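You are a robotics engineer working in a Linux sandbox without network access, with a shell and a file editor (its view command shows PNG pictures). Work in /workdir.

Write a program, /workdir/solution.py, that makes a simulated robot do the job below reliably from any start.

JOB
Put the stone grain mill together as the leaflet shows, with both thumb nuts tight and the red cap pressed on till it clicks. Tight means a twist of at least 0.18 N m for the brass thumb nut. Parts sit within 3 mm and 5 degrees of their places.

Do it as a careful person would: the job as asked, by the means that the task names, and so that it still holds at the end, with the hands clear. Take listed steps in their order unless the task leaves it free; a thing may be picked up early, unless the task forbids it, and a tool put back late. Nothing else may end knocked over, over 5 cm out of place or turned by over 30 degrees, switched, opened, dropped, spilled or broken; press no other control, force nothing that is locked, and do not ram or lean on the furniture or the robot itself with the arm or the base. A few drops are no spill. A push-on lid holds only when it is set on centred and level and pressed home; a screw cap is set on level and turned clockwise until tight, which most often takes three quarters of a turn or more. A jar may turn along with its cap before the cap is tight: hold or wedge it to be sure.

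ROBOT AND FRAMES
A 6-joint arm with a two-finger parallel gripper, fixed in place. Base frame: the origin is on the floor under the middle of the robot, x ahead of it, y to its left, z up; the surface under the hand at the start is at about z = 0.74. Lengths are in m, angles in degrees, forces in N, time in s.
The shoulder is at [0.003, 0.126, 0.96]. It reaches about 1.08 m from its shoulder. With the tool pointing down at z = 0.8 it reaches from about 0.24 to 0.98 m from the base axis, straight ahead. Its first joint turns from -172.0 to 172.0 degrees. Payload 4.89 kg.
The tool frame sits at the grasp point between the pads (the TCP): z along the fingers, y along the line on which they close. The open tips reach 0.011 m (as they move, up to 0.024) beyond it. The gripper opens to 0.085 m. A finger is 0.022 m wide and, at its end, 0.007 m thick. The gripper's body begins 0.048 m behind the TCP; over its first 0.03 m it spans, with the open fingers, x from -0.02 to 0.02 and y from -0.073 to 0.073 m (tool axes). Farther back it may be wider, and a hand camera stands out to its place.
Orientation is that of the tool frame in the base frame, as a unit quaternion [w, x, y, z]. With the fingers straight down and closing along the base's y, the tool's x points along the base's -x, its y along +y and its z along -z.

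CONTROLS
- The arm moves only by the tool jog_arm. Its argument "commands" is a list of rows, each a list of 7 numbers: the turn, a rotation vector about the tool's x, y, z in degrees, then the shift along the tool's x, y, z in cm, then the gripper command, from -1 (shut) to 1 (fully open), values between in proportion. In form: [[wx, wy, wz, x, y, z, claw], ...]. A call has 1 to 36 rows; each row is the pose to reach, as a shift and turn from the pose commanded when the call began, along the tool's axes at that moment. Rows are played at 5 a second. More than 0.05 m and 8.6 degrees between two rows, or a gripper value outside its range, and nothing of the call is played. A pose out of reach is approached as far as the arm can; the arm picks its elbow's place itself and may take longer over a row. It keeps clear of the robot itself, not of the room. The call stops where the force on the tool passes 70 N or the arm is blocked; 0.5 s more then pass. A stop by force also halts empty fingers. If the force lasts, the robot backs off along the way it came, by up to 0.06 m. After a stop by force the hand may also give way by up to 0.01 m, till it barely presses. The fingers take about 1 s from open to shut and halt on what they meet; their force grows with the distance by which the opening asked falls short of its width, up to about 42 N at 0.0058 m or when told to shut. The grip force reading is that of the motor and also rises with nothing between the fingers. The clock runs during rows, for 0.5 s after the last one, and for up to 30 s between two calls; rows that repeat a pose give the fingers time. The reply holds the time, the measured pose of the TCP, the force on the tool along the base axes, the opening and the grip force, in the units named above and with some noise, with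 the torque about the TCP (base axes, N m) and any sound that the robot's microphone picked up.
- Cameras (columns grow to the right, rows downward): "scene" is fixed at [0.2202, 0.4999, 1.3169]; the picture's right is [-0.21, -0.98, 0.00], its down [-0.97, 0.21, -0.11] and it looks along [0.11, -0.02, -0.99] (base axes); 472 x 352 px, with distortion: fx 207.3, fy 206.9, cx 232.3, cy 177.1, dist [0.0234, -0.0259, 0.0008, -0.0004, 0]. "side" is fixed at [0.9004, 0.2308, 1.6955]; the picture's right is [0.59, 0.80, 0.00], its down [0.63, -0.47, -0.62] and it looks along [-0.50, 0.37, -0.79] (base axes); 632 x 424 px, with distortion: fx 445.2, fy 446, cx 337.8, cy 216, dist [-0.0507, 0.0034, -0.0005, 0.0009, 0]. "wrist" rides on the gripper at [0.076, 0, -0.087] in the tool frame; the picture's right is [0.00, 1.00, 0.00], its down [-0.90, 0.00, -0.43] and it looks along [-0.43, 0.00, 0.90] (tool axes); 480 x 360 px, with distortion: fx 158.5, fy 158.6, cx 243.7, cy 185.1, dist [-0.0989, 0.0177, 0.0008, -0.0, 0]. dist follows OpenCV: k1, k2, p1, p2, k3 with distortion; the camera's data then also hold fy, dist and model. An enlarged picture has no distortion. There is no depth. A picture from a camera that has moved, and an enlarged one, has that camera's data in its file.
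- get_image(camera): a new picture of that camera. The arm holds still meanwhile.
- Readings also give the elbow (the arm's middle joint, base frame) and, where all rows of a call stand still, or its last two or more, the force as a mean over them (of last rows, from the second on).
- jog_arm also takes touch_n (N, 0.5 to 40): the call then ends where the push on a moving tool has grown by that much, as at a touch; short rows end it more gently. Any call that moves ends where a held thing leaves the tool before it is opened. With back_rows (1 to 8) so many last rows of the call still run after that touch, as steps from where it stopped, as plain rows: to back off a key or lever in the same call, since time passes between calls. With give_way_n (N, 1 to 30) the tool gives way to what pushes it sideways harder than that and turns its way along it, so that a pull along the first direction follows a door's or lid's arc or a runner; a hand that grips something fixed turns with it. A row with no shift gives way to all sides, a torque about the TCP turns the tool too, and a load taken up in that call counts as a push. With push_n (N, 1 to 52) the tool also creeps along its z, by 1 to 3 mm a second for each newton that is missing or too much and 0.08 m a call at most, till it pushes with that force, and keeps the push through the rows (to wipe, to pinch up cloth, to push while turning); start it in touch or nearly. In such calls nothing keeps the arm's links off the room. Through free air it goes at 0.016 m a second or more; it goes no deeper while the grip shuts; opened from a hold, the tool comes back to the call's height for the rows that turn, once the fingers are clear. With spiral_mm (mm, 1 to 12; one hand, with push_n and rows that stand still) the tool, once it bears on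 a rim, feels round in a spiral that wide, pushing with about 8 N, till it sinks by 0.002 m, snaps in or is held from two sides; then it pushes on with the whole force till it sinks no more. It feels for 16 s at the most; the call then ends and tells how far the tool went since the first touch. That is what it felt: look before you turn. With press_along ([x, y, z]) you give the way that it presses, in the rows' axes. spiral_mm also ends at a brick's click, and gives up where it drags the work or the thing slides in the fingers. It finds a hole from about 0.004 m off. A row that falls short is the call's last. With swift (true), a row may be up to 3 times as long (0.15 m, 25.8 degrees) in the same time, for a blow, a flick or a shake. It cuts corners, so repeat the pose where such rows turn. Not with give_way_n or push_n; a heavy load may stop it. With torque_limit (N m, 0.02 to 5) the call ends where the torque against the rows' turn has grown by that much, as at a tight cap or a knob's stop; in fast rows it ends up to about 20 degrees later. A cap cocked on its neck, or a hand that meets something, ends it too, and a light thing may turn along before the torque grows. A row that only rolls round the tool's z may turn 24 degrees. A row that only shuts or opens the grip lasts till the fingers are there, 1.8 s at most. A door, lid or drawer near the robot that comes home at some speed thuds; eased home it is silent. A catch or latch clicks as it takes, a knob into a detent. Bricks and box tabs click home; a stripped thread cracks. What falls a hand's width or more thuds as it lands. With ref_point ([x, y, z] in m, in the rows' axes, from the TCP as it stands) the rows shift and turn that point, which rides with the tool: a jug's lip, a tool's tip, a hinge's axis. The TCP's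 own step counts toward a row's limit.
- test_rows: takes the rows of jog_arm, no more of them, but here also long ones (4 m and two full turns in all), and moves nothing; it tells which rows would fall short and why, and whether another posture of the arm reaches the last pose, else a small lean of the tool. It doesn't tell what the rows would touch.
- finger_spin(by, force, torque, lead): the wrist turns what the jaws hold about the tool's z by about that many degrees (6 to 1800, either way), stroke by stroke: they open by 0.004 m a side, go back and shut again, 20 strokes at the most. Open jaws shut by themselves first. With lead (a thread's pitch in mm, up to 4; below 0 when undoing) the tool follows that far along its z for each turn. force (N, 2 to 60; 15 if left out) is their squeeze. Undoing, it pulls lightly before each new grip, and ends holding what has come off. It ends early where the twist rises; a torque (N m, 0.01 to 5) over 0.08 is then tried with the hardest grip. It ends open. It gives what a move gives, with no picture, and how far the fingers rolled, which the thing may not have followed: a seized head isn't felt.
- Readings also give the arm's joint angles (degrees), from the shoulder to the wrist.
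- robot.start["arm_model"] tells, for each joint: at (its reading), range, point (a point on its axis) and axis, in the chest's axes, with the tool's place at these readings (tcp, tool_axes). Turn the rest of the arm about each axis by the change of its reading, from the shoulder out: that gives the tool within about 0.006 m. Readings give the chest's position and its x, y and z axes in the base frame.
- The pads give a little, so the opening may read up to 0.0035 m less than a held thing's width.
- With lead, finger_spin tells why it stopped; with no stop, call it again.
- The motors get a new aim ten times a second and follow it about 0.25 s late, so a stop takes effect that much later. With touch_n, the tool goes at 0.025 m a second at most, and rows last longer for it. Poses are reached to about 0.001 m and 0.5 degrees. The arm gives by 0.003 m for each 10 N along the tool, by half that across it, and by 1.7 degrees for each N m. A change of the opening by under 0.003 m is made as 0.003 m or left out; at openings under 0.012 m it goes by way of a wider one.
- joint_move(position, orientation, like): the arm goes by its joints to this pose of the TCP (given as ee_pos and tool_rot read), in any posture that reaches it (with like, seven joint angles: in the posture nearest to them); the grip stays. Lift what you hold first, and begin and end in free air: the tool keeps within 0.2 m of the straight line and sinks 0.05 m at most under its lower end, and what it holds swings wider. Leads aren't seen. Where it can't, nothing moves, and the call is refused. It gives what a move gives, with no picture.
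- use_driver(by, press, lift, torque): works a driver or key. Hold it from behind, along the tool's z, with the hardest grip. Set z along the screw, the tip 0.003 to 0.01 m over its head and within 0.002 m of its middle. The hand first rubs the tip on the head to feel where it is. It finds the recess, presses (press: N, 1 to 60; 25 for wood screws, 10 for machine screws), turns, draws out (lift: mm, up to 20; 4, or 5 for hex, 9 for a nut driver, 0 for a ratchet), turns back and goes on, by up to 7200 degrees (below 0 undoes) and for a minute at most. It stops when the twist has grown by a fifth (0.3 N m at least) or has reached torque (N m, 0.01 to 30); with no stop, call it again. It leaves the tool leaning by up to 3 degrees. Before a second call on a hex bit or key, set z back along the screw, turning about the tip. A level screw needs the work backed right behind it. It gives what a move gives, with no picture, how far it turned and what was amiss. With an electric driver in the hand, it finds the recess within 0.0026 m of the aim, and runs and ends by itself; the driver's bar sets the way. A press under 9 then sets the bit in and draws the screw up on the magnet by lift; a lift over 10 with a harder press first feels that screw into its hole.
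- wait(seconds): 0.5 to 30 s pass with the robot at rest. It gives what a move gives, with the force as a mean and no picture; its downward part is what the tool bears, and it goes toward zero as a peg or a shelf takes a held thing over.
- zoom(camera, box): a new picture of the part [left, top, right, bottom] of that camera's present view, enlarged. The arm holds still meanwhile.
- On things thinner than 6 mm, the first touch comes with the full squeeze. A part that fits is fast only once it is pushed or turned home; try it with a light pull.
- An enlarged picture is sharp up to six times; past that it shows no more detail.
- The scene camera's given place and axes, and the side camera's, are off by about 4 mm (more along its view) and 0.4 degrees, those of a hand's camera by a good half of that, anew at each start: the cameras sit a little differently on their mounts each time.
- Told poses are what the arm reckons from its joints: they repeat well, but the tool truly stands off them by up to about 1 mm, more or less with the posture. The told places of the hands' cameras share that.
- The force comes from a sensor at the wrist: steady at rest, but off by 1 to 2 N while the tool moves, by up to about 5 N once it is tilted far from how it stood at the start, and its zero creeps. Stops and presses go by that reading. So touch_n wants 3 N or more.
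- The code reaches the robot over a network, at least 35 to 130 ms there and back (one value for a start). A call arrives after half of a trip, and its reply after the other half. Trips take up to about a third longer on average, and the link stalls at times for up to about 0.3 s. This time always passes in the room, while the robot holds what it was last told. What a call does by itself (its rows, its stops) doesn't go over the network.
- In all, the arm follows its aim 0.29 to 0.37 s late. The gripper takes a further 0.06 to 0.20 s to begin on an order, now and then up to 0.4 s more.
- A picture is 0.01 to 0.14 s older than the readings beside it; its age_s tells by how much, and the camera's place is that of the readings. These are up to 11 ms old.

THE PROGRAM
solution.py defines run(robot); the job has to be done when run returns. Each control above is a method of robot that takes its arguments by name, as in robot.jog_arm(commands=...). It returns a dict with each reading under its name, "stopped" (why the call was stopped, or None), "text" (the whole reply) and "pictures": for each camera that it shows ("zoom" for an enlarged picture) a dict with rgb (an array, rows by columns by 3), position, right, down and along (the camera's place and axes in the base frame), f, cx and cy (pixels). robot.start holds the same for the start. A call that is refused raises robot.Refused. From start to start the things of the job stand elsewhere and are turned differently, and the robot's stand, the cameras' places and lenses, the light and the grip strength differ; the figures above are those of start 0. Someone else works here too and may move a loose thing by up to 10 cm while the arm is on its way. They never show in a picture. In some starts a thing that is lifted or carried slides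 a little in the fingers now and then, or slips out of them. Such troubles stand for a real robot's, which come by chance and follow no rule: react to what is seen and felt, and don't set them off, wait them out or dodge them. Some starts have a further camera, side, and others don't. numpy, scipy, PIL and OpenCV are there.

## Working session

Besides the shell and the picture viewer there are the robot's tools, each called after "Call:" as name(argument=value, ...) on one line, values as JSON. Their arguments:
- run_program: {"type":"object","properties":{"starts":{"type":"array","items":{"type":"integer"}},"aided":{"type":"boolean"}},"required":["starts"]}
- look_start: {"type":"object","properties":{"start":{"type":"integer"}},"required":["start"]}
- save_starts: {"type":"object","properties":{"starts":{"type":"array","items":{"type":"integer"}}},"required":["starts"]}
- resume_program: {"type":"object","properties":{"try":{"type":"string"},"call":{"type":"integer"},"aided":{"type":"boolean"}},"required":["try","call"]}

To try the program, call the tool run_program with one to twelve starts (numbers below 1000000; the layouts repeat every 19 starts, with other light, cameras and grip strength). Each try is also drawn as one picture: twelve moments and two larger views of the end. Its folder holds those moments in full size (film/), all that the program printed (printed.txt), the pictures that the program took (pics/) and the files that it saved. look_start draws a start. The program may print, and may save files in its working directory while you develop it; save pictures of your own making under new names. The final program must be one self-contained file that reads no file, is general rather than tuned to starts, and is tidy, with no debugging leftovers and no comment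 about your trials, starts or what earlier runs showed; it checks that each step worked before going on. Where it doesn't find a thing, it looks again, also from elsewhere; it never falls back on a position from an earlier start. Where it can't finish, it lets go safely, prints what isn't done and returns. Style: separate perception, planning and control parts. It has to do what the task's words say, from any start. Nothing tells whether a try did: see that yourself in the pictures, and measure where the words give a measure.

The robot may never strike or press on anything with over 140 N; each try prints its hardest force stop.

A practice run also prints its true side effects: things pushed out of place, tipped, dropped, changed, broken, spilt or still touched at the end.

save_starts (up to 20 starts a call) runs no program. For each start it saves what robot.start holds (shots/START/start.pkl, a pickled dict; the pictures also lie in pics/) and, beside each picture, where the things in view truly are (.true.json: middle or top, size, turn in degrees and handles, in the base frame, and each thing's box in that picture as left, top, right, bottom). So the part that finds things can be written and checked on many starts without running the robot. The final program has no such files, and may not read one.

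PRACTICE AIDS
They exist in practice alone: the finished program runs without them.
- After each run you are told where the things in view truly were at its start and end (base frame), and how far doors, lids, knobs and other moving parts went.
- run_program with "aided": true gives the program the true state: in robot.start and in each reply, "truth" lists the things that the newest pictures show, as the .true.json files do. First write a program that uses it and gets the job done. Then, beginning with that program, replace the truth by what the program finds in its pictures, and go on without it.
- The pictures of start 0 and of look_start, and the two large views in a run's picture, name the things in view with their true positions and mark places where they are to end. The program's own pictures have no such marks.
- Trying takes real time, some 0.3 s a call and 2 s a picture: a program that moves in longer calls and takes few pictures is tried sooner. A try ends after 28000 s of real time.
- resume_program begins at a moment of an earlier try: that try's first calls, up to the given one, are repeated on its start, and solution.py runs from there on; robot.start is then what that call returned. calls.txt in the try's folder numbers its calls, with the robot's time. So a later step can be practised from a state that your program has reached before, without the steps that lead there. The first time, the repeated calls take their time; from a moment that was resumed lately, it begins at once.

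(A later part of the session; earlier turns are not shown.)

```bash
cd /workdir; sed -n '400,470p' runs/040_start183/log.txt; cat src/0_head.py src/g_planner.py
```

```text
    see crank #749 e0.42 p0.61 s0.77 d[-2.88 16.87  0.08 -3.81 -0.57 -5.31]
!!! SETBACK the crank isn't where it was #749
do ['crank'] #750 t=1971
find_missing ['crank'] #750
   crank found [592.76 857.94  -0.11] yaw -5.7 tilt 104.3 cpu 46 [([0.046, 0.822, 0.769], 107)]
pick ['crank'] #757 t=1988
    see crank #763 e0.39 p0.52 s0.75 d[-0.32 -0.55 -0.47  0.3   0.03 -0.33]
    improved crank e0.47 p0.60 s0.68 d[ -2.31 -12.57  -0.17   1.1    0.17  -2.02]
!!! SETBACK the crank isn't where it was #763
do ['crank'] #764 t=2038
find_missing ['crank'] #764
   crank found [562.2  858.9   -1.75] yaw -8.4 tilt 106.8 cpu 45 [([0.046, 0.822, 0.769], 107)]
pick ['crank'] #771 t=2054
    see crank #777 e0.39 p0.53 s0.72 d[-1.05 -0.56 -0.35  0.43  0.01 -0.02]
    improved crank e0.41 p0.65 s0.63 d[-3.46 -9.63 -0.21  3.52 -0.68 -4.41]
!!! SETBACK the crank isn't where it was #777
do ['crank'] #778 t=2102
find_missing ['crank'] #778
   crank found [ 41.87 804.91  52.58] yaw 162.1 tilt 2.6 cpu 97 [([0.046, 0.822, 0.769], 107)]
    see stand #804 e0.67 p0.73 s0.23 d[-0.48 -0.31  0.04  0.02 -0.03 -0.29]
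    see spindle #804 e0.64 p0.57 s0.31 d[-0.07 -0.29 -0.08  0.17  0.11  0.7 ]
pick ['crank'] #804 t=2210
    see crank #809 e0.23 p0.60 s0.92 d[-2.44  1.83 -0.25 -0.3   0.09 -0.09]
!!! SETBACK the crank isn't where it was #809
do ['crank'] #810 t=2226
find_missing ['crank'] #810
   crank found [ 44.34 819.53  41.69] yaw 173.8 tilt 87.5 cpu 98 [([0.046, 0.822, 0.769], 107)]
pick ['crank'] #831 t=2301
    see crank #835 e0.36 p0.67 s0.91 d[ 1.42 -5.87  5.02  0.88 -1.62  0.93]
    improved crank e0.47 p0.70 s0.94 d[ -2.35 -11.98  -0.64  11.5   -2.89  -8.7 ]
Not done: crank, red cap; the crank isn't where it was.
!!! SETBACK the crank isn't where it was #835
END real 2189 s, cpu 671, sim 2344 s, calls 837
"""Puts the stone grain mill together, step by step as its leaflet shows."""
from collections import defaultdict, namedtuple
from functools import cached_property, lru_cache

import cv2
import numpy as np
from numpy.linalg import inv, norm
from scipy.ndimage import gaussian_filter1d
from scipy.spatial.transform import Rotation



# ======================================================================================
# Planning: the leaflet's steps, and how to hold each part and get it to its place
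# ======================================================================================

class Step(namedtuple("Step", "model x y z entry guide drop", defaults=(STAND, 0))):
    """One step of the leaflet, in mm in the stand's frame: the part and its place, the height at which it first
    meets the mill, the part that guides it there, and how far above its place it has to be let go."""

    @property
    def place(self):
        return shift(self.x * MM, self.y * MM, self.z * MM)

    @property
    def focus(self):
        """The middle of what has to be seen to line the part up."""
        heights = {DRAWER: 40, BUSH: PLATE, BED: PLATE, SPINDLE: 73, CASING: PLATE, HOPPER: 119, BRIDGE: POST_TOP}
        return np.array([self.x, -70 if self.model is DRAWER else 0, heights.get(self.model, self.entry - 10)]) * MM

    @property
    def radius(self):
        return {DRAWER: 60, BUSH: 40, BED: 60, CASING: 70, HOPPER: 65, BRIDGE: 85}.get(self.model, 25) * MM

    @property
    def way_out(self):
        return np.array([0.0, -1.0, 0.0]) if self.model is DRAWER else UP

    def way_left(self, local):
        """How far a part, at a pose in the stand's frame, still has to go along its way in."""
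        return (local - self.place)[:3, 3] @ self.way_out

    def takes(self, local):
        """Whether a part is in its place, or so far along its way in that it can be pushed or screwed home."""
        miss = min((step_between(self.place, pose) for pose in self.model.turned(local, 2)),
                   key=lambda step: norm(step[3:]))
        most = {DRAWER: 80, NUT: 12, CAP: 7}.get(self.model, 0) * MM
        left = np.clip(miss[:3] @ self.way_out, 0, most)
        # A part that isn't home yet may hang a little; one on the spindle is turned as the spindle is.
        play = 1 + 2 * (left > 5 * MM)
        turned = norm(miss[3:5] if self.guide is SPINDLE else miss[3:])
        return norm(miss[:3] - left * self.way_out) < 3 * MM * play and turned < 5 * DEGREE * play


SPINDLE_TOP = 222
STEPS = (
    Step(DRAWER, 0, -25, 8, PLATE),
    Step(BUSH, 0, 0, 48, PLATE),
    Step(BED, 0, 0, 62, 74),
    Step(SPINDLE, 0, 0, 54, 82, BUSH),
    Step(RING, 0, 0, 74, SPINDLE_TOP, SPINDLE, 9.5),
    Step(RUNNER, 0, 0, 83, SPINDLE_TOP, SPINDLE),
    Step(CASING, 0, 0, 62, SPINDLE_TOP),
    Step(HOPPER, 0, 0, 114, SPINDLE_TOP, CASING),
    *[Step(SLEEVE, x, 0, 122, POST_TOP) for x in POSTS],
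    Step(BRIDGE, 0, 0, 172, SPINDLE_TOP),
    *[Step(NUT, x, 0, 184, POST_TOP, STAND, 7.5) for x in POSTS],
    Step(CRANK, 0, 0, 184, SPINDLE_TOP, SPINDLE),
    Step(CAP, 0, 0, 213.5, SPINDLE_TOP, SPINDLE, 2),
)
# How far from home the flour catcher is let go, and how far out its front is level with the stand's.
DRAWER_LET_GO, DRAWER_MOUTH = 37 * MM, 88.2 * MM
DRAWER_CORNER = np.array([34, 43.2, 0]) * MM


def drawer_entry(home):
    """Poses that bring the flour catcher's front into its narrow opening: one lower corner goes in first,
    is laid on the floor and then against the wall, and the rest is swung in after it."""
    stages = ((-2.5, -6, 2.5, 4.5, 4), (-2.5, 3, 2.5, 4.5, 4), (-2.5, 3, -0.8, 4.5, 4), (-2.5, 4.2, -0.8, 0, 4),
              (1.8, 4.2, -0.5, 0, 4), (1.8, 4.2, -0.5, 0, 0), (0, 10, 0.8, 0, 0), (0, 7, 0.8, 0, 0))
    return [home @ shift(x * MM, y * MM - DRAWER_MOUTH, z * MM) @
            about(DRAWER_CORNER, turn("z", yaw) @ turn("x", pitch)) for x, y, z, pitch, yaw in stages]


class Hold:
    """Where the pads take a part, in mm in its frame: from above and closing along y, but turned by yaw and roll.

    Their corners may reach `depth` below the centre and, for a part that lies on its side, `aside` beside it.
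    """

    def __init__(self, x, y, z, width, depth, yaw=0, roll=0, aside=None, cost=0.0):
        self.at = shift(x * MM, y * MM, z * MM) @ turn("z", yaw) @ turn("x", roll)
        self.width, self.depth, self.aside = width * MM, depth * MM, aside and aside * MM
        self.cost = cost + 0.3 * bool(aside)
        self.wide = min(self.width + 13 * MM, OPEN)
        self.loose = min(self.width + 9 * MM, OPEN)

    @property
    def leans(self):
        if self.aside:
            return 35, -35, 45, -45, 55, -55, 70, -70, 85, -85
        return 0, 8, -8, 16, -16, 25, -25, 32, -38, 40, 48

    def grips(self, lean):
        """The two tool poses, in the part's frame, that take it with a lean about the line of closing."""
        sin, cos = abs(np.sin(lean * DEGREE)), np.cos(lean * DEGREE)
        across = np.linspace(-1, 1, 45) * PAD_HALF_WIDTH
        inset = (self.depth - sin * (PAD_HALF_WIDTH - across)) / cos
        if self.aside:
            inset = np.minimum(inset, (self.aside - cos * (PAD_HALF_WIDTH + across)) / sin)
        best = np.argmax(np.minimum(inset, PAD_HALF_WIDTH - np.abs(across)) - 0.01 * np.abs(across))
        anchor = shift(np.sign(lean) * across[best], 0, inset[best] - tip_reach(self.width))
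        return [self.at @ turn("z", yaw) @ turn("y", 180 + lean) @ anchor for yaw in (0, 180)]

    def centred(self, pose, tool):
        """The pose that a part takes as the fingers close on it."""
        return shift(*-carry(inv(tool) @ pose, self.at[:3, 3])[1] * tool[:3, 1]) @ pose


def small_holds(z, width, depth, aside, depth_reversed):
    """Holds across a small round part: for when it stands, lies on its side, or stands on its head."""
    return [Hold(0, 0, z + 0.5, width, depth), Hold(0, 0, z, width, depth, aside=aside),
            Hold(0, 0, z, width, depth_reversed, roll=180, aside=aside)]


HOLDS = {
    STAND: [Hold(x, 0, 108, 17.8, 12, yaw) for x in POSTS for yaw in (0, 90)],
    DRAWER: [Hold(0, -31, 24, 67.4, 14, yaw=90), Hold(0, 41.5, 29, 3.4, 7, cost=0.6),
             *[Hold(x, 0, 29, 3.4, 7, yaw=90, cost=0.6) for x in (32, -32)]],
    BUSH: small_holds(20, 28, 5, 12, 4.5),
    BED: [Hold(0, 0, 12, 59.6, 6.5), *[Hold(0, 0, 12, 71.6, 6.5, yaw, cost=0.1) for yaw in (90, 55, 125)]],
    SPINDLE: [Hold(0, 0, 145, 9.8, 14),
              *[Hold(0, 0, z, 9.8, 14, aside=4, cost=abs(z - 110) / 100) for z in (110, 145, 75, 45)]],
    RING: [Hold(0, 0, 6.2, 24.8, 4.8), Hold(0, 0, 5.5, 24.8, 4, aside=11)],
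    RUNNER: [Hold(0, 0, 26, 28.8, 6.5, yaw) for yaw in (0, 45, 90, 135)],
    CASING: [Hold(0, 44.75, 50, 10, 8), Hold(0, 44.75, 50, 10, 8, aside=30)],
    HOPPER: [Hold(0, 49, 47, 3, 6), Hold(0, 49, 47, 3, 6, aside=30)],
    SLEEVE: [Hold(0, 0, 41, 17.8, 9), Hold(0, 0, 38, 17.8, 10, aside=7.4)],
    BRIDGE: [Hold(0, 0, 7, 28, 5), Hold(45, 0, 7, 28, 5, cost=0.6)],
    NUT: small_holds(9.5, 27.6, 5, 12, 4),
    CRANK: [Hold(24, 0, 24, 15.8, 5), Hold(89, 0, 50, 25.2, 14, yaw=90, aside=11),
            *[Hold(x, 0, 24, 6, depth, roll=roll, cost=cost)
              for x, depth, cost in ((55, 8, 0.1), (35, 8, 0.05), (55, 2, 0.7)) for roll in (90, -90)],
            Hold(24, 0, 24, 15.8, 2.8, cost=0.5)],
    CAP: small_holds(7.5, 23.8, 5, 10, 5),
}


@lru_cache(maxsize=None)
def grips_for(model):
    """(cost, hold, tool pose in the part's frame) for all the ways to take a part, the handiest first."""
    options = []
    for hold in HOLDS[model]:
        sides = (0,) if model.period < 360 and not hold.at[:2, 3].any() else (0, 0.3 * (model is DRAWER))
        options += [(hold.cost + side + max(lean / 100, -lean / 50), hold, grip)
                    for lean in hold.leans for side, grip in zip(sides, hold.grips(lean))
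                    if model.body.distance(carry(grip, hand_probes(hold.loose)[0])).min() >= 0]
    return sorted(options, key=lambda option: option[0])


# The poses in which a part may be let go, the moves from there that lead back out into free air,
# the things that the part has to keep off on that way, and the holds that mustn't be used.
Seat = namedtuple("Seat", "poses way avoid barred", defaults=((),))
# A tool pose, its cost, and the loose parts that stand in its way.
Reach = namedtuple("Reach", "cost tool blockers")
# How a part gets to a seat: its pose as the hold sees it, and the tool poses in which it is taken and let go.
Transfer = namedtuple("Transfer", "cost hold pose take give blockers")
OUT_OF_REACH = Reach(np.inf, None, [])


def upwards(height):
    return [shift(z=z) for z in spaced(0, height, 25 * MM)]


class Planner:
    """Chooses grips and places that the arm can reach and that keep clear of the scene."""

    # How high the hand waits over a part that it is to take, and a part over the mouth of its seat.
    HOVER, STANDOFF = 50 * MM, 18 * MM

    def __init__(self, kinematics, scene, arm):
        self.kinematics, self.scene, self.arm = kinematics, scene, arm
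        # The poses through which the stand has yet to be slid.
        self.stand_way = []

    def seat(self, step):
        """The seat for a step; if its guide isn't the stand, right on the axis of the guide's top."""
        place, guide = self.scene.stand.pose @ step.place, self.scene.fitted(step.guide)
        if guide.model is not STAND:
            top = carry(guide.pose, guide.model.height * UP)
            place = shift(*top[:2], place[2, 3]) @ turn("z", heading(place))
        if guide.model is SPINDLE:
            place = place @ turn("z", (heading(guide.pose) - heading(place) + 45) % 90 - 45)
        avoid = self.scene.standing(self.scene.board, *self.scene.mill)
        if step.model is DRAWER:
            inside = place @ shift(0, -DRAWER_LET_GO, 0.8 * MM)
            way = [inside, *drawer_entry(place)[::2][::-1], inside @ shift(0, -58 * MM, self.HOVER)]
            return Seat([inside], [pose @ inv(inside) for pose in way], avoid)
        rise = (step.entry - step.z - step.drop) * MM + self.STANDOFF
        return Seat(step.model.turned(place @ shift(z=step.drop * MM)), upwards(rise), avoid)

    def _best(self, tools, way, checks):
        """The best of some tool poses. Each check names points on the tool, their margins and things to keep off."""
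        tools = np.array([tool for tool in tools if abs(tool[2, 1]) < 0.25 and tool[2, 2] < -0.5])
        if not len(tools):
            return OUT_OF_REACH
        poses = np.array([move @ tools for move in way]).swapaxes(0, 1)
        joints = self.kinematics.solve(poses.reshape(-1, 4, 4)).reshape(len(tools), len(way), 6)
        costs = self.kinematics.strain(joints.reshape(-1, 6)).reshape(len(tools), -1).max(axis=1)
        costs += 0.1 * angle_between(tools[:, :3, 0], self.arm.pose[:3, 0]).clip(0, 45) / 45
        costs += 2 * np.abs(tools[:, 2, 1])
        best = OUT_OF_REACH
        for index in np.argsort(costs + 1e-4 * np.abs(joints[:, 0, 5])):
            cost, blockers = costs[index], []
            if not cost < best.cost - 0.01:
                break
            links = self.kinematics.chain(joints[index])[1], LINK_RADIUS, self.scene.standing()
            for points, margins, things in [*checks, links]:
                if cost < best.cost - 0.01:
                    points = points if points.ndim == 3 else carry(poses[index], points)
                    gaps = gaps_to(things, points, margins).min(axis=0)
                    blockers += [thing for thing, gap in zip(things, gaps) if gap < 0 and thing not in blockers]
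                    cost += 0.3 * np.sum((1 - gaps / AMPLE).clip(0, 1.2) ** 2) + 2 * np.sum(gaps < 0)
                if any(thing.bearer or thing not in self.scene.parts for thing in blockers):
                    cost = np.inf
            if cost < best.cost - 0.01:
                best = Reach(cost, tools[index], blockers)
        return best

    def taking(self, thing, hold, grip):
        others = self.scene.standing(thing)
        return self._best([pose @ grip for pose in thing.model.turned(thing.pose)], upwards(self.HOVER),
                          [(*hand_probes(hold.width), others), (*hand_probes(hold.wide), others)])

    def giving(self, thing, hold, grip, seat):
        others = self.scene.standing(thing)
        part = carry(inv(grip), thing.model.body.skin(6 * MM)), 2 * MM, [t for t in seat.avoid if t is not thing]
        return self._best([pose @ grip for pose in seat.poses], seat.way,
                          [(*hand_probes(hold.width), others), (*hand_probes(hold.loose), others), part])

    def delivery(self, held, hold, seat):
        """The tool pose that brings a held part, as it now sits, into a seat; None if there is none."""
        reach = self.giving(held, hold, inv(held.local), seat)
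        return None if reach.blockers else reach.tool

    def transfer(self, thing, seat):
        """The best way to take a thing so that it can be put in the seat; None if there is none."""
        best, least = None, np.inf
        for penalty, hold, grip in grips_for(thing.model):
            if penalty < least and hold not in seat.barred:
< truncated lines 284-307 >
...pose
        stand.put(pose)
        seat = self.seat(STEPS[0])
        drawer = (self.giving(self.scene.drawer, hold, grip, seat).tool for _, hold, grip in grips_for(DRAWER)[:6])
        nuts = (self.over(pose @ step.place, HOLDS[NUT][0], room=50 * MM) for step in STEPS if step.model is NUT)
        suits = any(tool is not None for tool in drawer) and all(tool is not None for tool in nuts)
        stand.put(here)
        return suits

    def _stand_fits(self, way):
        """Whether the stand, on a way, stays on the board and keeps off what can't be moved."""
        scene, board = self.scene, inv(self.scene.board.pose)
        bounds = np.maximum(np.abs(board @ scene.stand.pose)[:2, 3] + MM, BOARD.body.high[:2] - 70 * MM)
        fixed = scene.standing(scene.board, scene.stand, *scene.parts)
        return ((np.abs(board @ way[-1])[:2, 3] < bounds).all()
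                and gaps_to(fixed, carry(np.array(way), STAND.body.skin(15 * MM)), 3 * MM).min() >= 0)

    def _stand_seat(self, way):
        """The seat for sliding the stand along a way, if possible by the post that has farther to go, as the stand
        may turn between the fingers; None if it can't be slid there."""
        stand = self.scene.stand
        holds = sorted(HOLDS[STAND], key=lambda hold: norm(((way[-1] - stand.pose) @ hold.at)[:3, 3]))
        moves, avoid = [pose @ inv(way[-1]) for pose in way[::-1]], self.scene.standing(self.scene.board, stand)
        seats = [Seat(way[-1:], moves, avoid, barred) for barred in (holds[:2], holds[2:])]
        return next((seat for seat in seats if self.transfer(stand, seat)), None)

    def stand_stage(self):
        """The seat for the next stage of the stand's way to the nearest pose that suits it well; or None."""
        here, counts = self.scene.stand.pose, (-10, -7, -5, -3, -2, -1, 0, 1, 2, 3, 5, 7, 10)
        for x, y, yaw in sorted(grid(counts, counts, counts), key=norm):
            goal = here @ shift(14 * MM * x, 14 * MM * y) @ turn("z", 7 * yaw)
            way = straight(here, goal, 15 * MM, 7.5)
            if len(way) > 1 and self._stand_fits(way) and all(map(self.stand_suits, way[-2:])):
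                seat = self._stand_seat(way[:3])
                if seat:
                    self.stand_way = way
                    return seat
        return None

    def _in_the_way(self, thing):
        """What a waiting part has to keep off: the other things, and the ways of the stand and the flour catcher."""
        things = self.scene.standing(self.scene.board, thing) + [Thing(STAND, pose) for pose in self.stand_way]
        if self.scene.drawer.bearer is not self.scene.stand and thing.model is not DRAWER:
            things.append(Thing(CORRIDOR, [self.scene.stand.pose, *self.stand_way][-1]))
        return things

    def free_spots(self, thing):
        """Other places on the board where a part may wait: roomy, not far from it and easy to reach."""
        radius, avoid = thing.model.body.radius, self._in_the_way(thing)
        inside = BOARD.body.high[:2] - 0.6 * radius - 10 * MM
        places = grid(*[spaced(-half, half, 0.02) for half in inside], [0])
        spots = carry(self.scene.board.pose, places)
        room = np.min([body.distance(spots + 10 * MM * UP, 0.2, pose)
                       for body, pose in solids_of(other for other in avoid if other is not self.scene.table)], axis=0)
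        # The table ends just beyond the near edge of the board.
        room = np.minimum(room, places[:, 1] + BOARD.body.high[1] + 15 * MM)
        away = norm(spots - thing.middle, axis=1)
        merit = np.minimum(room - radius, 0.05) - 0.03 * away - 0.05 * (away < 0.1)
        merit -= 0.15 * np.abs(norm((spots - self.kinematics.root)[:, :2], axis=1) - 0.58)
        for _ in range(8):
            spot = spots[np.argmax(merit)]
            merit[norm(spots - spot, axis=1) < 0.05] = -np.inf
            yield spot

    def parkings(self, thing):
        """Seats in which a part may wait: upright ones first, then those in which it lies on its side."""
        model, holder, avoid = thing.model, self.scene.holder, self._in_the_way(thing)
        yaws = [turn("z", yaw) for yaw in range(0, 360, 15)]
        top_heavy = model in (SPINDLE, CRANK)
        if top_heavy and not holder.missing:
            hole = holder.pose @ shift(56.2 * MM * (model is CRANK), 0, 4 * MM)
            # The crank tips over in its hole unless its arm lies along the holder.
            poses = [hole @ yaw for yaw in yaws if model is SPINDLE or abs(yaw[0, 0]) > 0.8]
            yield Seat(poses, upwards(16 * MM + self.STANDOFF),
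                       [other for other in avoid if other is not holder])
        upright = [] if top_heavy else [SAME]
        on_side = [pose for rest in model.rests if abs(rest[2, 2]) < 0.1 for pose in model.turned(rest, 90)]
        for rests in (upright, on_side):
            rests = [shift(*-carry(rest, model.body.middle) * [1, 1, 0]) @ rest for rest in rests]
            for spot in self.free_spots(thing) if rests else ():
                yield Seat([shift(*spot) @ yaw @ rest for yaw in yaws for rest in rests], upwards(25 * MM), avoid)

    def detour(self, thing, goal=None, depth=2):
        """A part and a waiting place for it: the first move that gets a thing out of the way or, if a goal is given,
        to where it can be taken on to that goal. None if there is none."""
        parkings, blockers = list(self.parkings(thing)), []
        for parking in parkings:
            there = self.transfer(thing, parking)
            blockers += there.blockers if there else []
            if not there or there.blockers:
                continue
            if not goal:
                return thing, parking
            lies = parking.poses[0][2, 2] < 0.5
            goals = [goal, parkings[0]] if lies else [goal]
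            singles = [parking._replace(poses=[pose]) for pose in parking.poses]
            for seat in singles if lies or thing.model.period else [parking]:
                there = self.transfer(thing, seat)
                if there and not there.blockers and self._leads_on(thing, seat.poses[0], goals):
                    return thing, seat
        return self.detour(blockers[0], None, depth - 1) if blockers and depth else None

    def _leads_on(self, thing, pose, goals):
        here, thing.local = thing.local, pose
        onward = [self.transfer(thing, goal) for goal in goals]
        thing.local = here
        return any(transfer and (transfer.cost < 3 or transfer.blockers) for transfer in onward)

    def way_clear(self, held):
        """The two shifts that get a held part off what it is in or over: out of the stand's opening, and up."""
        scene, skin, stand = self.scene, held.skin, self.scene.stand.pose
        x, y, z = components(inv(stand), skin) / MM
        inside = y[(np.abs(x) < 36) & (y < 19) & (z < 46)].max(initial=-np.inf) + 74
        if held.model is DRAWER and inside > 0:
            return -inside * MM * stand[:3, 1], self.HOVER * UP
        points = np.vstack([thing.skin for thing in scene.mill])
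        below = ((points > skin.min(axis=0)) & (points < skin.max(axis=0)))[:, :2].all(axis=1)
        top = points[below, 2].max(initial=scene.ground)
        return 0 * UP, max(top + self.STANDOFF - skin[:, 2].min(), self.HOVER) * UP


# ======================================================================================
# Planning: routes through free air, and places to look from
# ======================================================================================

class Router:
    """Finds ways and viewpoints for the hand with what it holds."""

    FLIGHT = 90 * MM

    def __init__(self, kinematics, scene, arm):
        self.kinematics, self.scene, self.arm = kinematics, scene, arm

    @property
    def load(self):
        return [part for part in self.scene.parts if part.bearer is self.arm]

    def probes(self):
        """Points on the hand and its load, in the tool frame, and the margin that each has to keep."""
        points, margins = hand_probes(round(self.arm.width / MM) * MM)
        for part in self.load:
            skin = carry(part.local, part.model.body.skin(8 * MM))
            points, margins = np.vstack([points, skin]), np.r_[margins, np.full(len(skin), MM)]
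        return points, margins

    def headroom(self, tool):
        """How high above the board the hand and its load are in a pose."""
        return carry(tool, self.probes()[0])[:, 2].min() - self.scene.ground

    def _gaps(self, poses):
        things, (points, margins) = self.scene.standing(), self.probes()
        links = self.kinematics.chain(self.kinematics.solve(poses))[1]
        return np.minimum(gaps_to(things, carry(poses, points), margins), gaps_to(things, links, LINK_RADIUS))

    def has_room(self, opening):
        """Whether the empty fingers touch nothing as they go to an opening."""
        widths = [*np.round(spaced(self.arm.width, opening, 10 * MM)[1:-1], 2), opening]
        return all(gaps_to(self.scene.standing(), carry(self.arm.pose[None], points), margins).min() > 2 * MM
                   for points, margins in map(hand_probes, widths))

    def reachable(self, poses):
        return np.isfinite(self.kinematics.strain(self.kinematics.solve(poses)))

    def within_reach(self, offset):
        """As much of a shift from the tool's pose as the arm can make."""
        shares = np.linspace(1, 0, 11)
        reached = self.reachable([shift(*share * offset) @ self.arm.pose for share in shares])
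        return offset * (shares[np.argmax(reached)] if reached.any() else 0.3)

    def _is_clear(self, rows, needed):
        """Whether rows keep their distance from everything and, from the first that is well in reach on, stay so."""
        reached = self.reachable(rows)
        if not (reached[np.argmax(reached):].all() and (self._gaps(np.array(rows)) > needed).all()):
            return False
        between = [pose for pair in zip(rows, rows[1:]) for pose in straight(*pair, 9 * MM, 3)[:-1]]
        return not between or (self._gaps(np.array(between)) > needed).all()

    def _way_up(self, pose, level, needed):
        """Rows from a pose up to a level: straight up if that is clear and in reach, else slanted; or None."""
        rise, inwards = level - self.headroom(pose), unit((self.kinematics.root - pose[:3, 3]) * [1, 1, 0])
        if rise <= 0:
            return [pose]
        for aside in [0 * UP, *[carry(turn("z", yaw), 0.06 * inwards) for yaw in range(0, 360, 45)]]:
            tops = np.array([shift(*rise * UP + aside + pull * inwards) @ pose
                             for pull in sorted(spaced(-0.3, 0.3, 0.015), key=abs)])
            for top in tops[self.reachable(tops)][:1]:
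                rows = [pose, *self.kinematics.sweep(pose, top)]
                if self._is_clear(rows, needed):
                    return rows
        return None

    def route(self, goal):
        """Rows that lead the tool clear of everything to above the goal, and rows that lead down to it; or None."""
        start = self.arm.pose
        ends = np.array([start, goal])
        if np.isnan(self.kinematics.solve(ends)).any():
            return None
        near = norm((start - goal)[:2, 3]) < 0.12 and angle_between(start[:3, 0], goal[:3, 0]) < 30
        levels = [-1, max(map(self.headroom, ends))] * bool(near) + list(self.FLIGHT + 0.04 * np.arange(8))
        for clearance in (AMPLE, 4 * MM):
            needed = np.minimum(self._gaps(ends).min(axis=0), clearance) - 2 * MM
            for level in levels:
                up = self._way_up(start, level, needed)
                down = up and self._way_up(goal, level, needed)
                across = down and self.kinematics.sweep(up[-1], down[-1])
                if across and self._is_clear([up[-1], *across], needed.clip(0)):
                    return up[1:] + up[1:][-1:] + across, down[-2::-1]
        return None

    def over_spot(self, held, spots):
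        """A tool pose in which a part hangs over one of some spots, however it sits in the fingers; or None."""
        tools = (shift(*spot + (held.model.body.radius + 30 * MM) * UP) @ turn("z", yaw) @ shift(*-held.middle) @
                 self.arm.pose for spot in spots for yaw in (0, 45, -45, 90, -90, 180))
        return next((tool for tool in tools if self._is_clear([tool], 5 * MM)), None)

    def viewpoint(self, target, height, way, down):
        """A tool pose from whose camera the target lies along about that way, with `down` down in the picture."""
        outwards = unit((target - self.kinematics.root) * [1, 1, 0])
        height += max(self.probes()[0][:, 2].max() - 50 * MM, 0)
        for pull in (0, 0.15, 0.3, 0.5, 0.75, 1.1):
            z = unit(way + pull * outwards)
            y = unit(np.cross(down, z))
            for roll in (0, 20, -20, 45, -45, 90, -90):
                pose = np.eye(4)
                pose[:3, :3] = np.c_[np.cross(y, z), y, z]
                pose = pose @ turn("z", roll) @ turn("y", 9)
                pose[:3, 3] = target + z * height / z[2] - pose[:3, :3] @ CAMERA_IN_HAND
                if self._is_clear([pose], 5 * MM):
                    return pose
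        return None

    def outlooks(self, tool, thing, focus, radius):
        """Up to two poses near a tool pose, turned like it and apart from each other, that show a thing's focus."""
        offsets = np.array([[reach * np.cos(angle), reach * np.sin(angle), rise] for rise in (0.005, 0.04, 0.09, 0.17)
                            for reach, count in ((0, 1), (0.025, 8), (0.055, 8), (0.095, 8), (0.15, 8))
                            for angle in np.linspace(0, 2 * np.pi, count, endpoint=False)])
        poses = np.array([shift(*offset) @ tool for offset in offsets])
        usable = self.reachable(poses)
        if usable.any():
            usable[usable] = self._gaps(poses[usable]).min(axis=1) > 3 * MM
        points = carry(thing.pose, np.vstack([edge[0] for edge in thing.model.edges]))
        points = points[norm(points - focus, axis=1) < radius][::2]
        merit = np.full(len(poses), -np.inf)
        for index in np.flatnonzero(usable):
            eye, along = (poses[index] @ LENS)[:3, [3, 2]].T
            bodies = [(hand_body(self.arm.width), poses[index]), *self.scene.hiding(self.scene.holder),
                      *[(part.model.body, poses[index] @ part.local) for part in self.load]]
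            hidden = np.any([body.hides(carry(inv(at), points), carry(inv(at), eye)) for body, at in bodies], axis=0)
            aside = angle_between(focus - eye, along)
            merit[index] = 1 - hidden.mean() - 1.5 * norm(offsets[index]) - max(aside - 36, 0) / 20
        best = np.argmax(merit)
        sight = unit(focus - carry(poses[best], CAMERA_IN_HAND))
        second = merit + 6 * np.minimum(norm(np.cross(offsets - offsets[best], sight), axis=1), 0.045)
        return [poses[index] for index in dict.fromkeys((np.argmax(second), best)) if usable[index]]
```

```bash
cd /workdir; cat src/h_arm.py src/i_worker.py
```

```text
# ======================================================================================
# Control: the arm and its camera
# ======================================================================================

class Setback(Exception):
    """Something didn't work, though it may on another try."""


class Dropped(Setback):
    """The held part has left the fingers."""


class Bumped(Setback):
    """The arm has met something on its way."""


class Arm:
    """Follows poses. It keeps the latest readings, the pose last commanded and the opening last asked."""

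    # The smallest shift and turn that the arm makes along and about the tool's axes.
    NOTCH, TURN_NOTCH = 0.78 * MM, 0.45 * DEGREE

    def __init__(self, robot):
        self.robot, self.reading = robot, robot.start
        self.aim, self.opening, self.loaded, self.clicked = self.pose, OPEN, False, False
        self.lens = robot.start["pictures"]["wrist"]
        self.mount = inv(self.pose) @ camera_pose(self.lens)

    @property
    def pose(self):
        pose = shift(*self.reading["ee_pos"])
        pose[:3, :3] = Rotation.from_quat(np.roll(self.reading["tool_rot"], -1)).as_matrix()
        return pose

    @property
    def width(self):
        return self.reading["grip_width"]

    @property
    def force(self):
        return np.array(self.reading.get("mean force", self.reading["ft_force"]))

    def _call(self, control, **arguments):
        try:
            return getattr(self.robot, control)(**arguments)
        except self.robot.Refused as refusal:
            raise Setback(f"the robot refused a call: {refusal}") from refusal

    def _row(self, pose):
        step = step_between(self.aim, pose)
        return [*(step[3:] / DEGREE).tolist(), *(step[:3] * 100).tolist(), float(2 * self.opening / OPEN - 1)]

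    def follow(self, poses, rest=2, **guard):
        """Move through the poses and rest there for some rows; False if the move was stopped on the way."""
        for first in range(0, len(poses), 36 - rest):
            rows = poses[first:first + 36 - rest]
            rows += rows[-1:] * (rest if first + len(rows) == len(poses) else 0)
            self.reading = self._call("jog_arm", commands=[self._row(pose) for pose in rows], **guard)
            self.clicked |= any(sound in self.reading["text"] for sound in ("click", "snap"))
            stop = self.reading["stopped"] or ""
            arrived = not stop and norm((self.pose - rows[-1])[:3, 3]) < 0.02
            self.aim = rows[-1] if arrived else self.pose
            if self.loaded and ("left the tool" in stop or self.width < 1.5 * MM):
                raise Dropped("the part has slipped out of the fingers")
            if not arrived:
                return False
        return True

    def glide(self, goal, gap=0.03, **options):
        return self.follow(straight(self.aim, goal, gap), **options)

    def slide(self, offset, gap=15 * MM, **options):
        return self.glide(shift(*offset) @ self.aim, gap, **options)

    def trim(self, goal, point):
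        """From very near the goal, bring a point that rides with the tool as close to its place as the arm can."""
        for may_turn in (True, False, False):
            turning = np.round(step_between(self.pose, goal)[3:] / self.TURN_NOTCH) * self.TURN_NOTCH * may_turn
            miss = carry(inv(self.pose) @ goal, point) - carry(nudge([0, 0, 0, *turning]), point)
            step = np.r_[np.round(miss / self.NOTCH) * self.NOTCH, turning]
            if not step.any():
                break
            self.follow([self.aim @ nudge(step)])
        self.aim = self.pose

    def set_opening(self, opening):
        if opening != self.opening:
            self.opening, self.loaded = opening, False
            self.follow([self.aim], rest=4)

    def spin(self, **turning):
        """Turn what is between the fingers, stroke by stroke; why that ended early, if it did."""
        self.reading = self._call("finger_spin", **turning)
        self.aim, self.opening = self.pose, min(self.width, OPEN)
        return self.reading["stopped"]

    def picture(self, point, radius):
        """An enlarged picture from the hand's camera that takes in a ball around the point."""
        x, y, depth = carry(inv(self.pose @ self.mount), point)
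        half = max(radius / max(depth, 0.03), 0.19) * np.array([4 / 3, 1])
        corners = np.array([x, y]) / max(depth, 0.03) + [-half, half]
        squares = np.minimum(np.sum(corners ** 2, axis=1, keepdims=True), 4)
        corners *= 1 + self.lens["dist"][0] * squares + self.lens["dist"][1] * squares ** 2
        low, high = corners * self.lens["f"] + [self.lens["cx"], self.lens["cy"]]
        size = np.array(self.lens["rgb"].shape[1::-1])
        span = np.minimum(high - low, size)
        low = np.clip(low, 0, size - span)
        box = np.r_[low, low + span].astype(int).tolist()
        picture = self._call("zoom", camera="wrist", box=box)["pictures"]["zoom"]
        # The camera's place is reckoned from the TCP's, so that the two agree in every posture.
        return {**picture, "position": self.pose[:3, 3] - camera_pose(picture)[:3, :3] @ inv(self.mount)[:3, 3]}


# ======================================================================================
# Control: looking, picking up and setting down
# ======================================================================================

class Worker:
    """The arm at work in the scene."""

    ATTEMPTS = 8
    # Where, in notches of the arm across the way in, a part is tried if it doesn't go in at once.
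    PROBES = sorted((probe for probe in grid(range(-2, 3), range(-2, 3)) if 0 < norm(probe) < 2.5), key=norm)

    def __init__(self, robot):
        self.arm, self.scene, self.kinematics = Arm(robot), Scene(), Kinematics(robot.start)
        self.planner = Planner(self.kinematics, self.scene, self.arm)
        self.router = Router(self.kinematics, self.scene, self.arm)
        self.held = self.hold = self.grip = None
        self.setback, self.setbacks_in_hand = None, 0

    def persist(self, action, *arguments):
        """Carry out an action, and begin it anew after each setback."""
        for _ in range(self.ATTEMPTS):
            try:
                if self.setback:
                    self.regroup()
                return action(*arguments)
            except Setback as setback:
                self.setback = setback
        raise self.setback

    def regroup(self):
        """After a setback, note what has become of the held part, draw back into free air and see what was met."""
        setback, self.setback = self.setback, None
        self.setbacks_in_hand += 1
        if self.held and (self.held is self.scene.stand or isinstance(setback, Dropped)):
            self.let_go().lose()
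        self.rise()
        if isinstance(setback, Bumped) and not self.scene.stand.missing:
            self.rise(0.25)
            view = self.look(self.scene.stand.middle, 1)
            self.scene.review(view, self.arm.pose[:3, 3])
            self.scene.confirm_stand(view, [])

    def travel(self, goal):
        route = self.router.route(goal)
        if route is None:
            raise Setback("there is no clear way for the arm")
        flight, descent = route
        self.arm.aim = self.arm.pose
        if not (self.arm.follow(flight) and self.arm.follow(descent, touch_n=10)):
            raise Bumped(f"the arm was stopped on its way: {self.arm.reading['stopped']}")

    def rise(self, height=0.0):
        """Lift a held part clear of the mill, or the empty hand a little, and go on to that height above the board."""
        arm = self.arm
        arm.aim = arm.pose
        for offset in self.planner.way_clear(self.held) if self.held else ():
            if offset.any() and not arm.slide(self.router.within_reach(offset), touch_n=8):
                raise Setback(f"the {self.abandon().model.name} doesn't come free")
        lift = max(height - self.router.headroom(arm.pose), 0 if self.held else self.planner.HOVER)
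        if lift:
            arm.slide(self.router.within_reach(lift * UP))

    def set_fingers(self, opening):
        """Open or shut the empty hand, rising first to where the fingers have room for that."""
        for _ in range(5):
            if opening == self.arm.opening or self.router.has_room(opening):
                break
            self.rise()
        self.arm.set_opening(opening)

    def look(self, point, radius, at_held=False):
        blockers = [(hand_body(self.arm.width), self.arm.pose)]
        blockers += solids_of([self.held]) if self.held and not at_held else []
        return View(self.arm.picture(point, radius), self.scene.camera, blockers)

    def look_from_above(self, spots, height, radius):
        """Views of (target, way of looking, way that is down in the picture) spots, as far as they can be had."""
        views = []
        for target, way, down in spots:
            pose = self.router.viewpoint(target, height, way, down)
            if pose is not None and self.router.route(pose):
                self.travel(pose)
                views.append(self.look(target, radius))
        if not views:
            raise Setback("no place is found to look from")
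        return views

    def look_around(self, target, yaws, height, radius):
        outwards = unit((target - self.kinematics.root) * [1, 1, 0])
        downs = [carry(turn("z", yaw), outwards) for yaw in yaws]
        return self.look_from_above([(target, unit(-UP - 0.35 * np.cos(2.8 * index + 1) * down), down)
                                     for index, down in enumerate(downs)], height, radius)

    def sweep_board(self, offset=0.0):
        board = self.scene.board.pose
        rows = [([-0.3, -0.1, 0.1, 0.3], -0.05, 0.4, 0.21), ([0.27, 0, -0.27], 0.13, 0.45, 0.28)]
        return [view for places, y, height, radius in rows for view in self.look_from_above(
            [(carry(board, np.array([x + offset, y - offset, 0])), -UP, board[:3, 1]) for x in places], height, radius)]

    def look_closely(self, tool, thing, focus, radius, frame):
        """Views from near a tool pose of a thing round a focus; each takes in the frame, a (point, radius) ball."""
        views = []
        for pose in self.router.outlooks(tool, thing, focus, radius):
            self.travel(pose)
            views.append(self.look(*frame))
        if not views:
            raise Setback(f"no place is found from which to look at the {thing.model.name}")
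        return views

    def survey(self):
        """Find the board, calibrate the camera on the stand, and find everything else."""
        scene, base, wide = self.scene, self.kinematics.root * [1, 1, 0], []
        outwards = unit((self.arm.pose[:3, 3] - base) * [1, 1, 0])
        scene.board.missing = scene.stand.missing = True
        self.rise(0.34)
        for yaws in ((35, 0, -35), (-70, -15, 15, 70), (105, 0, -105)):
            if scene.board.missing:
                ways = [carry(turn("z", yaw), outwards) for yaw in yaws]
                spots = [(base + 0.62 * way + scene.ground * UP, -UP, way) for way in ways]
                wide += self.look_from_above(spots, 0.55, 1)
                scene.find_board(wide, base)
        if scene.board.missing:
            raise Setback("the board with the parts isn't found")
        views = self.sweep_board()
        scene.refit_board(views, 5)
        scene.search(views, [scene.stand])
        if not scene.stand.missing:
            scene.calibrate(self.look_around(scene.stand.middle - 0.02 * UP, (-130, -65, 0, 65, 130), 0.3, 0.115))
        if scene.stand.missing:
            raise Setback("the stand isn't found")
        scene.refit_board(views, 0)
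        scene.find_leaflet(views + wide)
        if scene.leaflet.missing:
            scene.find_leaflet(views + self.sweep_board(-0.04))
        scene.search(views, [scene.holder])
        scene.search(views, scene.missing)

    def find_missing(self):
        """Look for whatever is missing: near its last place, then all over the board, then once more from elsewhere."""
        scene = self.scene
        if scene.missing:
            self.rise(0.28)
        for thing in scene.missing:
            if thing.missing and thing.local is not None:
                last = thing.middle * [1, 1, 0] + scene.ground * UP
                scene.search(self.look_around(last, (-60, 0, 60), 0.42, 0.22), scene.missing, last)
        for offset in (0.04, -0.04):
            if scene.missing:
                scene.search(self.sweep_board(offset), scene.missing)
            for thing in scene.missing:
                thing.tumbled = thing in scene.parts
        for thing in scene.missing:
            scene.doubts[thing.model].clear()
        if scene.stand.missing:
            raise Setback("the stand isn't found")

    def check_surroundings(self, point):
        if not self.scene.review(self.look(point, 1), point):
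            raise Setback("things aren't where they were")

    def plan_transfer(self, thing, seat):
        transfer = self.planner.transfer(thing, seat)
        if transfer is None or transfer.blockers:
            raise Setback(f"there is no room to take the {thing.model.name}")
        return transfer

    def grasp(self, thing, seat):
        """Take hold of a thing so that it can go to the seat, after a close look at it and at what stands round it."""
        arm, hover, radius = self.arm, shift(z=self.planner.HOVER), thing.model.body.radius + 15 * MM
        self.set_fingers(OPEN)
        _, hold, pose, tool, *_ = self.plan_transfer(thing, seat)
        views = self.look_closely(hover @ tool, thing, carry(pose, hold.at[:3, 3]), 2 * radius, (thing.middle, radius))
        if not self.scene.confirm(thing, views):
            raise Setback(f"the {thing.model.name} isn't where it was")
        _, hold, pose, tool, *_ = self.plan_transfer(thing, seat)
        self.set_fingers(hold.wide)
        self.travel(hover @ tool)
        arm.trim(hover @ tool, 0 * UP)
        self.check_surroundings(thing.middle)
        arm.glide(tool, touch_n=3)
        if norm((arm.pose - tool)[:3, 3]) > 2.5 * MM:
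            raise Setback(f"the fingers met something on their way to the {thing.model.name}")
        arm.set_opening(0)
        if not max(hold.width - 4.5 * MM, 1.5 * MM) < arm.width < hold.width + 3 * MM:
            arm.set_opening(hold.wide)
            self.scene.doubt(thing)
            raise Setback(f"the fingers missed the {thing.model.name}")
        self.scene.doubts[thing.model].clear()
        thing.put(hold.centred(pose, arm.pose), arm)
        self.held, self.hold, self.grip = thing, hold, Grip(thing, arm.pose, hold.width)
        arm.loaded, self.setbacks_in_hand = True, 0

    def pick(self, thing, seat):
        self.grasp(thing, seat)
        self.measure_held()
        self.rise()

    def measure_held(self):
        """See how the held part sits in the fingers; whether it has slid since the last look."""
        slid = self.grip.update([self.look(*ball, at_held=True) for ball in self.grip.sights], self.scene.hiding())
        if self.held.tumbled:
            raise Setback(f"the {self.held.model.name} isn't seen in the fingers")
        return slid

    def let_go(self, bearer=None):
        """Open the fingers; the thing that they held."""
        thing, self.held = self.held, None
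        thing.put(thing.pose, bearer)
        thing.tumbled = thing.pose[2, 2] < 0.9
        self.arm.set_opening(self.hold.loose)
        return thing

    def abandon(self):
        """Lower the held part till it bears, however it sits in the fingers, and let go; the thing that was held."""
        self.arm.slide(-(self.router.headroom(self.arm.pose) + 30 * MM) * UP, 4 * MM, touch_n=4)
        thing = self.let_go()
        thing.lose()
        return thing

    def tool_for(self, seat):
        tool = self.planner.delivery(self.held, self.hold, seat)
        if tool is None:
            raise Setback(f"the {self.held.model.name} can't be brought to its place")
        return tool

    def approach(self, seat):
        """Bring the held part over a seat, and see that all is as it was, there and in the fingers."""
        self.travel(seat.way[-1] @ self.tool_for(seat))
        self.check_surroundings(seat.poses[0][:3, 3])
        self.measure_held()

    def lower(self, seat):
        """Lower the held part into a seat till it bears, trying a little aside where it catches.

        A part that won't go the last few millimetres is left to settle by itself."""
        arm, part, tool, caught = self.arm, self.held, self.tool_for(seat), np.inf
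        place, across = tool @ part.local, arm.NOTCH * np.array([np.cross(tool[:3, 1], UP), tool[:3, 1]])
        mouth = shift(z=5 * MM - self.planner.STANDOFF) @ seat.way[-1] @ tool
        self.travel(mouth)
        arm.trim(mouth, part.local[:3, 3])
        while True:
            arm.slide(((place - arm.aim @ part.local)[2, 3] - 2.5 * MM) * UP, 2 * MM, touch_n=5)
            short = (part.pose - place)[2, 3]
            if 1.8 * MM < short < caught - 2 * MM:
                slid = self.measure_held()
                short = caught = (part.pose - place)[2, 3]
                above = shift(z=short + 2 * MM) @ place @ inv(part.local) if slid else shift(z=2 * MM) @ arm.pose
                probes = [np.zeros(2)] * slid + self.PROBES
            if short <= 1.8 * MM or short < 9 * MM and not probes:
                return
            if not probes:
                raise Setback(f"the {part.model.name} doesn't go down to its place")
            lifted = shift(z=2 * MM) @ arm.aim
            arm.follow([lifted, lifted, *straight(lifted, shift(*probes.pop(0) @ across) @ above, 5 * MM)])

    def set_down(self, seat):
        """Put the held part down in a waiting place: on the board, or in a hole of the holder."""
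        holder = self.scene.holder
        if not holder.missing and holder not in seat.avoid:
            before, hole = holder.pose, seat.poses[0][:3, 3] + 16 * MM * UP
            above = seat.way[-1] @ self.tool_for(seat)
            if not self.scene.confirm(holder, self.look_closely(above, holder, hole, 35 * MM, (hole, 60 * MM))):
                raise Setback("the holder isn't where it was")
            seat = seat._replace(poses=[holder.pose @ inv(before) @ pose for pose in seat.poses])
        self.approach(seat)
        self.lower(seat)
        self.let_go()
        self.rise()

    def move_aside(self, thing, goal=None):
        """Make the first move that gets a thing out of the way or, if a goal is given, handier for that goal."""
        move = self.planner.detour(thing, goal)
        if move is None:
            thing.tumbled, radius = True, thing.model.body.radius + 20 * MM
            seen = self.scene.confirm(thing, self.look_around(thing.middle, (-90, 0, 90), 0.27, radius))
            move = seen and self.planner.detour(thing, goal)
        if not move:
            self.scene.doubt(thing)
            raise Setback(f"no way is found to move the {thing.model.name}")
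        self.pick(*move)
        self.set_down(move[1])

    def put_away(self):
        """Set the held part down in a waiting place or, if that can't be done, on any free spot."""
        if not self.held.tumbled and self.setbacks_in_hand < 4:
            for seat in self.planner.parkings(self.held):
                if self.planner.delivery(self.held, self.hold, seat) is not None:
                    return self.set_down(seat)
        tool = self.router.over_spot(self.held, self.planner.free_spots(self.held))
        if tool is not None and self.router.route(tool):
            self.travel(tool)
        self.abandon()
        return self.rise()
```

```bash
cd /workdir; cat src/j_job.py
```

```text
# ======================================================================================
# Control: the job
# ======================================================================================

class Assembler(Worker):
    """Fits the parts to the mill."""

    NUT_PITCH = 1.25
    # The twists, in N m, that count as tight: the lower ones only after the fingers have slipped on the seated nut.
    NUT_TORQUES = 0.28, 0.25, 0.22, 0.2

    def __init__(self, robot):
        super().__init__(robot)
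        # The part that is on the mill for each step, and the steps whose part has been pushed, screwed or pressed fast.
        self.placed, self.fast = {}, set()
        self.nut_torques = defaultdict(lambda: list(self.NUT_TORQUES))

    def shift_stand(self):
        """Slide the stand, a stage at a time, if the work on it can't be done where it is."""
        stand, planner = self.scene.stand, self.planner
        for _ in range(20):
            seat = not planner.stand_suits(stand.pose) and planner.stand_stage()
            if not seat:
                break
            blockers = planner.transfer(stand, seat).blockers
            if blockers:
                self.move_aside(blockers[0])
            else:
                self.grasp(stand, seat)
                self.arm.glide(seat.poses[0] @ inv(stand.local), 4 * MM, touch_n=20)
                self.let_go().lose()
                self.find_missing()
        planner.stand_way = []

    def spares(self, step):
        """The loose parts that could serve for a step."""
        return [thing for thing in self.scene.loose if thing.model is step.model and not thing.missing]

    def fetch(self, step):
        """Pick up a part for the step, first moving what is in its way, or the part itself, to a waiting place."""
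        planner = self.planner
        for _ in range(8):
            seat = planner.seat(step)
            options = [(planner.transfer(thing, seat), thing) for thing in self.spares(step)]
            if not options:
                raise Setback(f"the {step.model.name} isn't found")
            transfer, thing = min(options, key=lambda option: option[0].cost if option[0] else np.inf)
            if transfer and not transfer.blockers:
                self.set_fingers(OPEN)
                self.line_up(step, transfer.give)
                return self.pick(thing, planner.seat(step))
            if transfer:
                self.move_aside(transfer.blockers[0])
            else:
                self.move_aside(thing, seat)
        raise Setback(f"no way is found to bring the {step.model.name} to its place")

    def confirm_stand(self, close):
        if not self.scene.confirm_stand(self.look(self.scene.stand.middle, 0.13), close):
            raise Setback("the mill isn't where it was")

    def line_up(self, step, tool):
        """Look at the step's place on the mill from close by, with the hand turned as it will be there."""
        guide, focus = self.scene.fitted(step.guide), carry(self.scene.stand.pose, step.focus)
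        above = self.planner.seat(step).way[-1] @ tool
        close = self.look_closely(above, guide, focus, step.radius, (focus, step.radius))
        self.confirm_stand(close)
        if guide.model is not STAND:
            self.scene.refine_guide(guide, close)

    def enter_drawer(self, step, seat):
        """Bring the flour catcher into its opening, as far as the fingers can go along."""
        arm, drawer, tool = self.arm, self.held, self.tool_for(seat)
        entry = [pose @ inv(drawer.local) for pose in drawer_entry(self.scene.stand.pose @ step.place)]
        self.travel(seat.way[-1] @ tool)
        if arm.glide(entry[0], touch_n=5):
            arm.trim(entry[0], carry(drawer.local, DRAWER_CORNER))
            arm.follow([row for pair in zip(entry, entry[1:]) for row in straight(*pair, 2 * MM, 2) + [pair[1]] * 2])
            for _ in range(3):
                if arm.glide(tool, 3 * MM, touch_n=4):
                    break
        if norm((tool - arm.pose)[:3, 3]) > 20 * MM:
            raise Setback("the flour catcher doesn't go in")

    def place(self, step):
        """Bring the held part to the mill and leave it there. One that slips out over its place may yet be in it."""
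        part, seat = self.held, self.planner.seat(step)
        self.arm.clicked = False
        try:
            self.approach(seat)
            if step.model is DRAWER:
                self.enter_drawer(step, seat)
            else:
                self.lower(seat)
            if step.model is CAP and self.press(15):
                self.fast.add(step)
        except Dropped:
            if norm((part.pose - seat.poses[0])[:2, 3]) > (45 * MM if step.model is DRAWER else 10 * MM):
                raise
        self.placed[step] = self.let_go(self.scene.stand)
        left = {DRAWER: step.way_left(part.local), NUT: step.drop * MM}.get(step.model, 0)
        part.local = shift(*left * step.way_out) @ step.place @ turn("z", heading(part.local))
        self.rise((step.entry + 10) * MM)

    def inspect(self, step):
        """Look at the step's part on the mill, and give its pose. One that sits amiss counts as loose again."""
        scene, part = self.scene, self.placed[step]
        radius = part.model.body.radius + 15 * MM
        views = self.look_closely(self.arm.pose, part, part.middle, 2 * radius, (part.middle, radius))
        for last_look in (False, True):
            views += self.look_around(part.middle, (-90, 0, 90), 0.27, radius) if last_look else []
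            self.confirm_stand(views)
            find = scene.find_fitted(part, views, step.way_out, step.way_left(part.local))
            local = inv(scene.stand.pose) @ find.pose
            if find.plainness > (0.42 if step.model is DRAWER else 0.53 - 0.05 * last_look) and step.takes(local):
                part.local = shift(*(step.way_left(local) - step.way_left(part.local)) * step.way_out) @ part.local
                return find.pose
        if step not in self.fast:
            self.placed.pop(step).lose()
        raise Setback(f"the {part.model.name} isn't seen in its place")

    def push_drawer(self, step, _):
        """Push the flour catcher home with the shut fingertips."""
        arm, drawer, home = self.arm, self.scene.drawer, self.planner.pushing(step)
        if home is None:
            raise Setback("the knob of the flour catcher can't be reached")
        way, out = self.scene.stand.pose[:3, 1], step.way_left(drawer.local) + 6 * MM
        self.set_fingers(0)
        self.travel(shift(*40 * MM * UP - out * way) @ home)
        if arm.slide(-40 * MM * UP, touch_n=4):
            arm.slide(out * way, 2 * MM, touch_n=3)
            drawer.local = step.place @ shift(y=(arm.pose - home)[:3, 3] @ way)
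            self.fast.add(step)
            arm.slide(-6 * MM * way)
        self.rise()

    def spin_nut(self, step, pose):
        """Spin a nut that sits on its post down, for a while or till it is tight."""
        arm, hold, nut, torques = self.arm, HOLDS[NUT][0], self.placed[step], self.nut_torques[step]
        tool = self.planner.over(pose, hold, nut)
        if tool is None:
            raise Setback("the thumb nut can't be reached from above")
        self.set_fingers(hold.wide)
        self.travel(shift(z=20 * MM) @ tool)
        arm.trim(shift(z=20 * MM) @ tool, 0 * UP)
        if not arm.glide(tool, touch_n=3):
            raise Setback("the fingers met something on their way to the thumb nut")
        stop = arm.spin(by=1800, force=25, lead=self.NUT_PITCH, torque=torques[0])
        if "torque asked" in (stop or ""):
            self.fast.add(step)
        elif step.way_left(nut.local) < MM and len(torques) > 1:
            torques.pop(0)
        self.rise()

    def press(self, force):
        """Press straight down with a force, unless there has been a click already; whether there has been one."""
        if not self.arm.clicked:
            self.arm.slide(-(4 + 0.4 * force) * MM * UP, MM, touch_n=force)
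            self.arm.slide(0.3 * MM * (self.arm.force[2] - 2) * UP)
        return self.arm.clicked

    def press_cap(self, step, pose):
        """Press the cap on with the shut fingertips."""
        tool = self.planner.over(pose, Hold(0, 0, 15, 0, 0), self.placed[step])
        if tool is None:
            raise Setback("the red cap can't be reached from above")
        self.set_fingers(0)
        self.travel(shift(z=20 * MM) @ tool)
        self.arm.glide(tool, 2 * MM, touch_n=3)
        if not (self.press(20) or self.press(36)):
            raise Setback("the red cap doesn't click")
        self.fast.add(step)
        self.rise()

    def do(self, step):
        """Carry out one step of the leaflet, or what is left of it after a setback."""
        if self.held and (self.held.model is not step.model or self.held.tumbled or self.setbacks_in_hand > 1):
            self.put_away()
        self.find_missing()
        for part in self.spares(step):
            if step.takes(inv(self.scene.stand.pose) @ part.pose):
                part.put(part.pose, self.scene.stand)
                self.placed[step] = part
        if self.held:
            self.line_up(step, self.tool_for(self.planner.seat(step)))
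        elif step not in self.placed:
            if not self.placed:
                self.shift_stand()
            self.fetch(step)
        if self.held:
            self.place(step)
        finish = {DRAWER: self.push_drawer, NUT: self.spin_nut, CAP: self.press_cap}.get(step.model)
        for _ in range(8):
            pose = self.inspect(step)
            if not finish or step in self.fast and step.way_left(self.placed[step].local) < 2 * MM:
                return
            finish(step, pose)
        raise Setback(f"the {step.model.name} doesn't go home")

    def withdraw(self):
        """Put down whatever is still held, and draw the hand back."""
        if self.held:
            self.put_away()
        self.rise(0.3)

    def assemble(self):
        steps = list(STEPS)
        try:
            self.persist(self.survey)
            while steps:
                self.persist(self.do, steps[0])
                steps.pop(0)
        except Setback as setback:
            print(f"Not done: {', '.join(step.model.name for step in steps)}; {setback}.")
        try:
            self.persist(self.withdraw)
        except Setback as setback:
            print(f"Not done: drawing the hand back; {setback}.")


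def run(robot):
    Assembler(robot).assemble()
```

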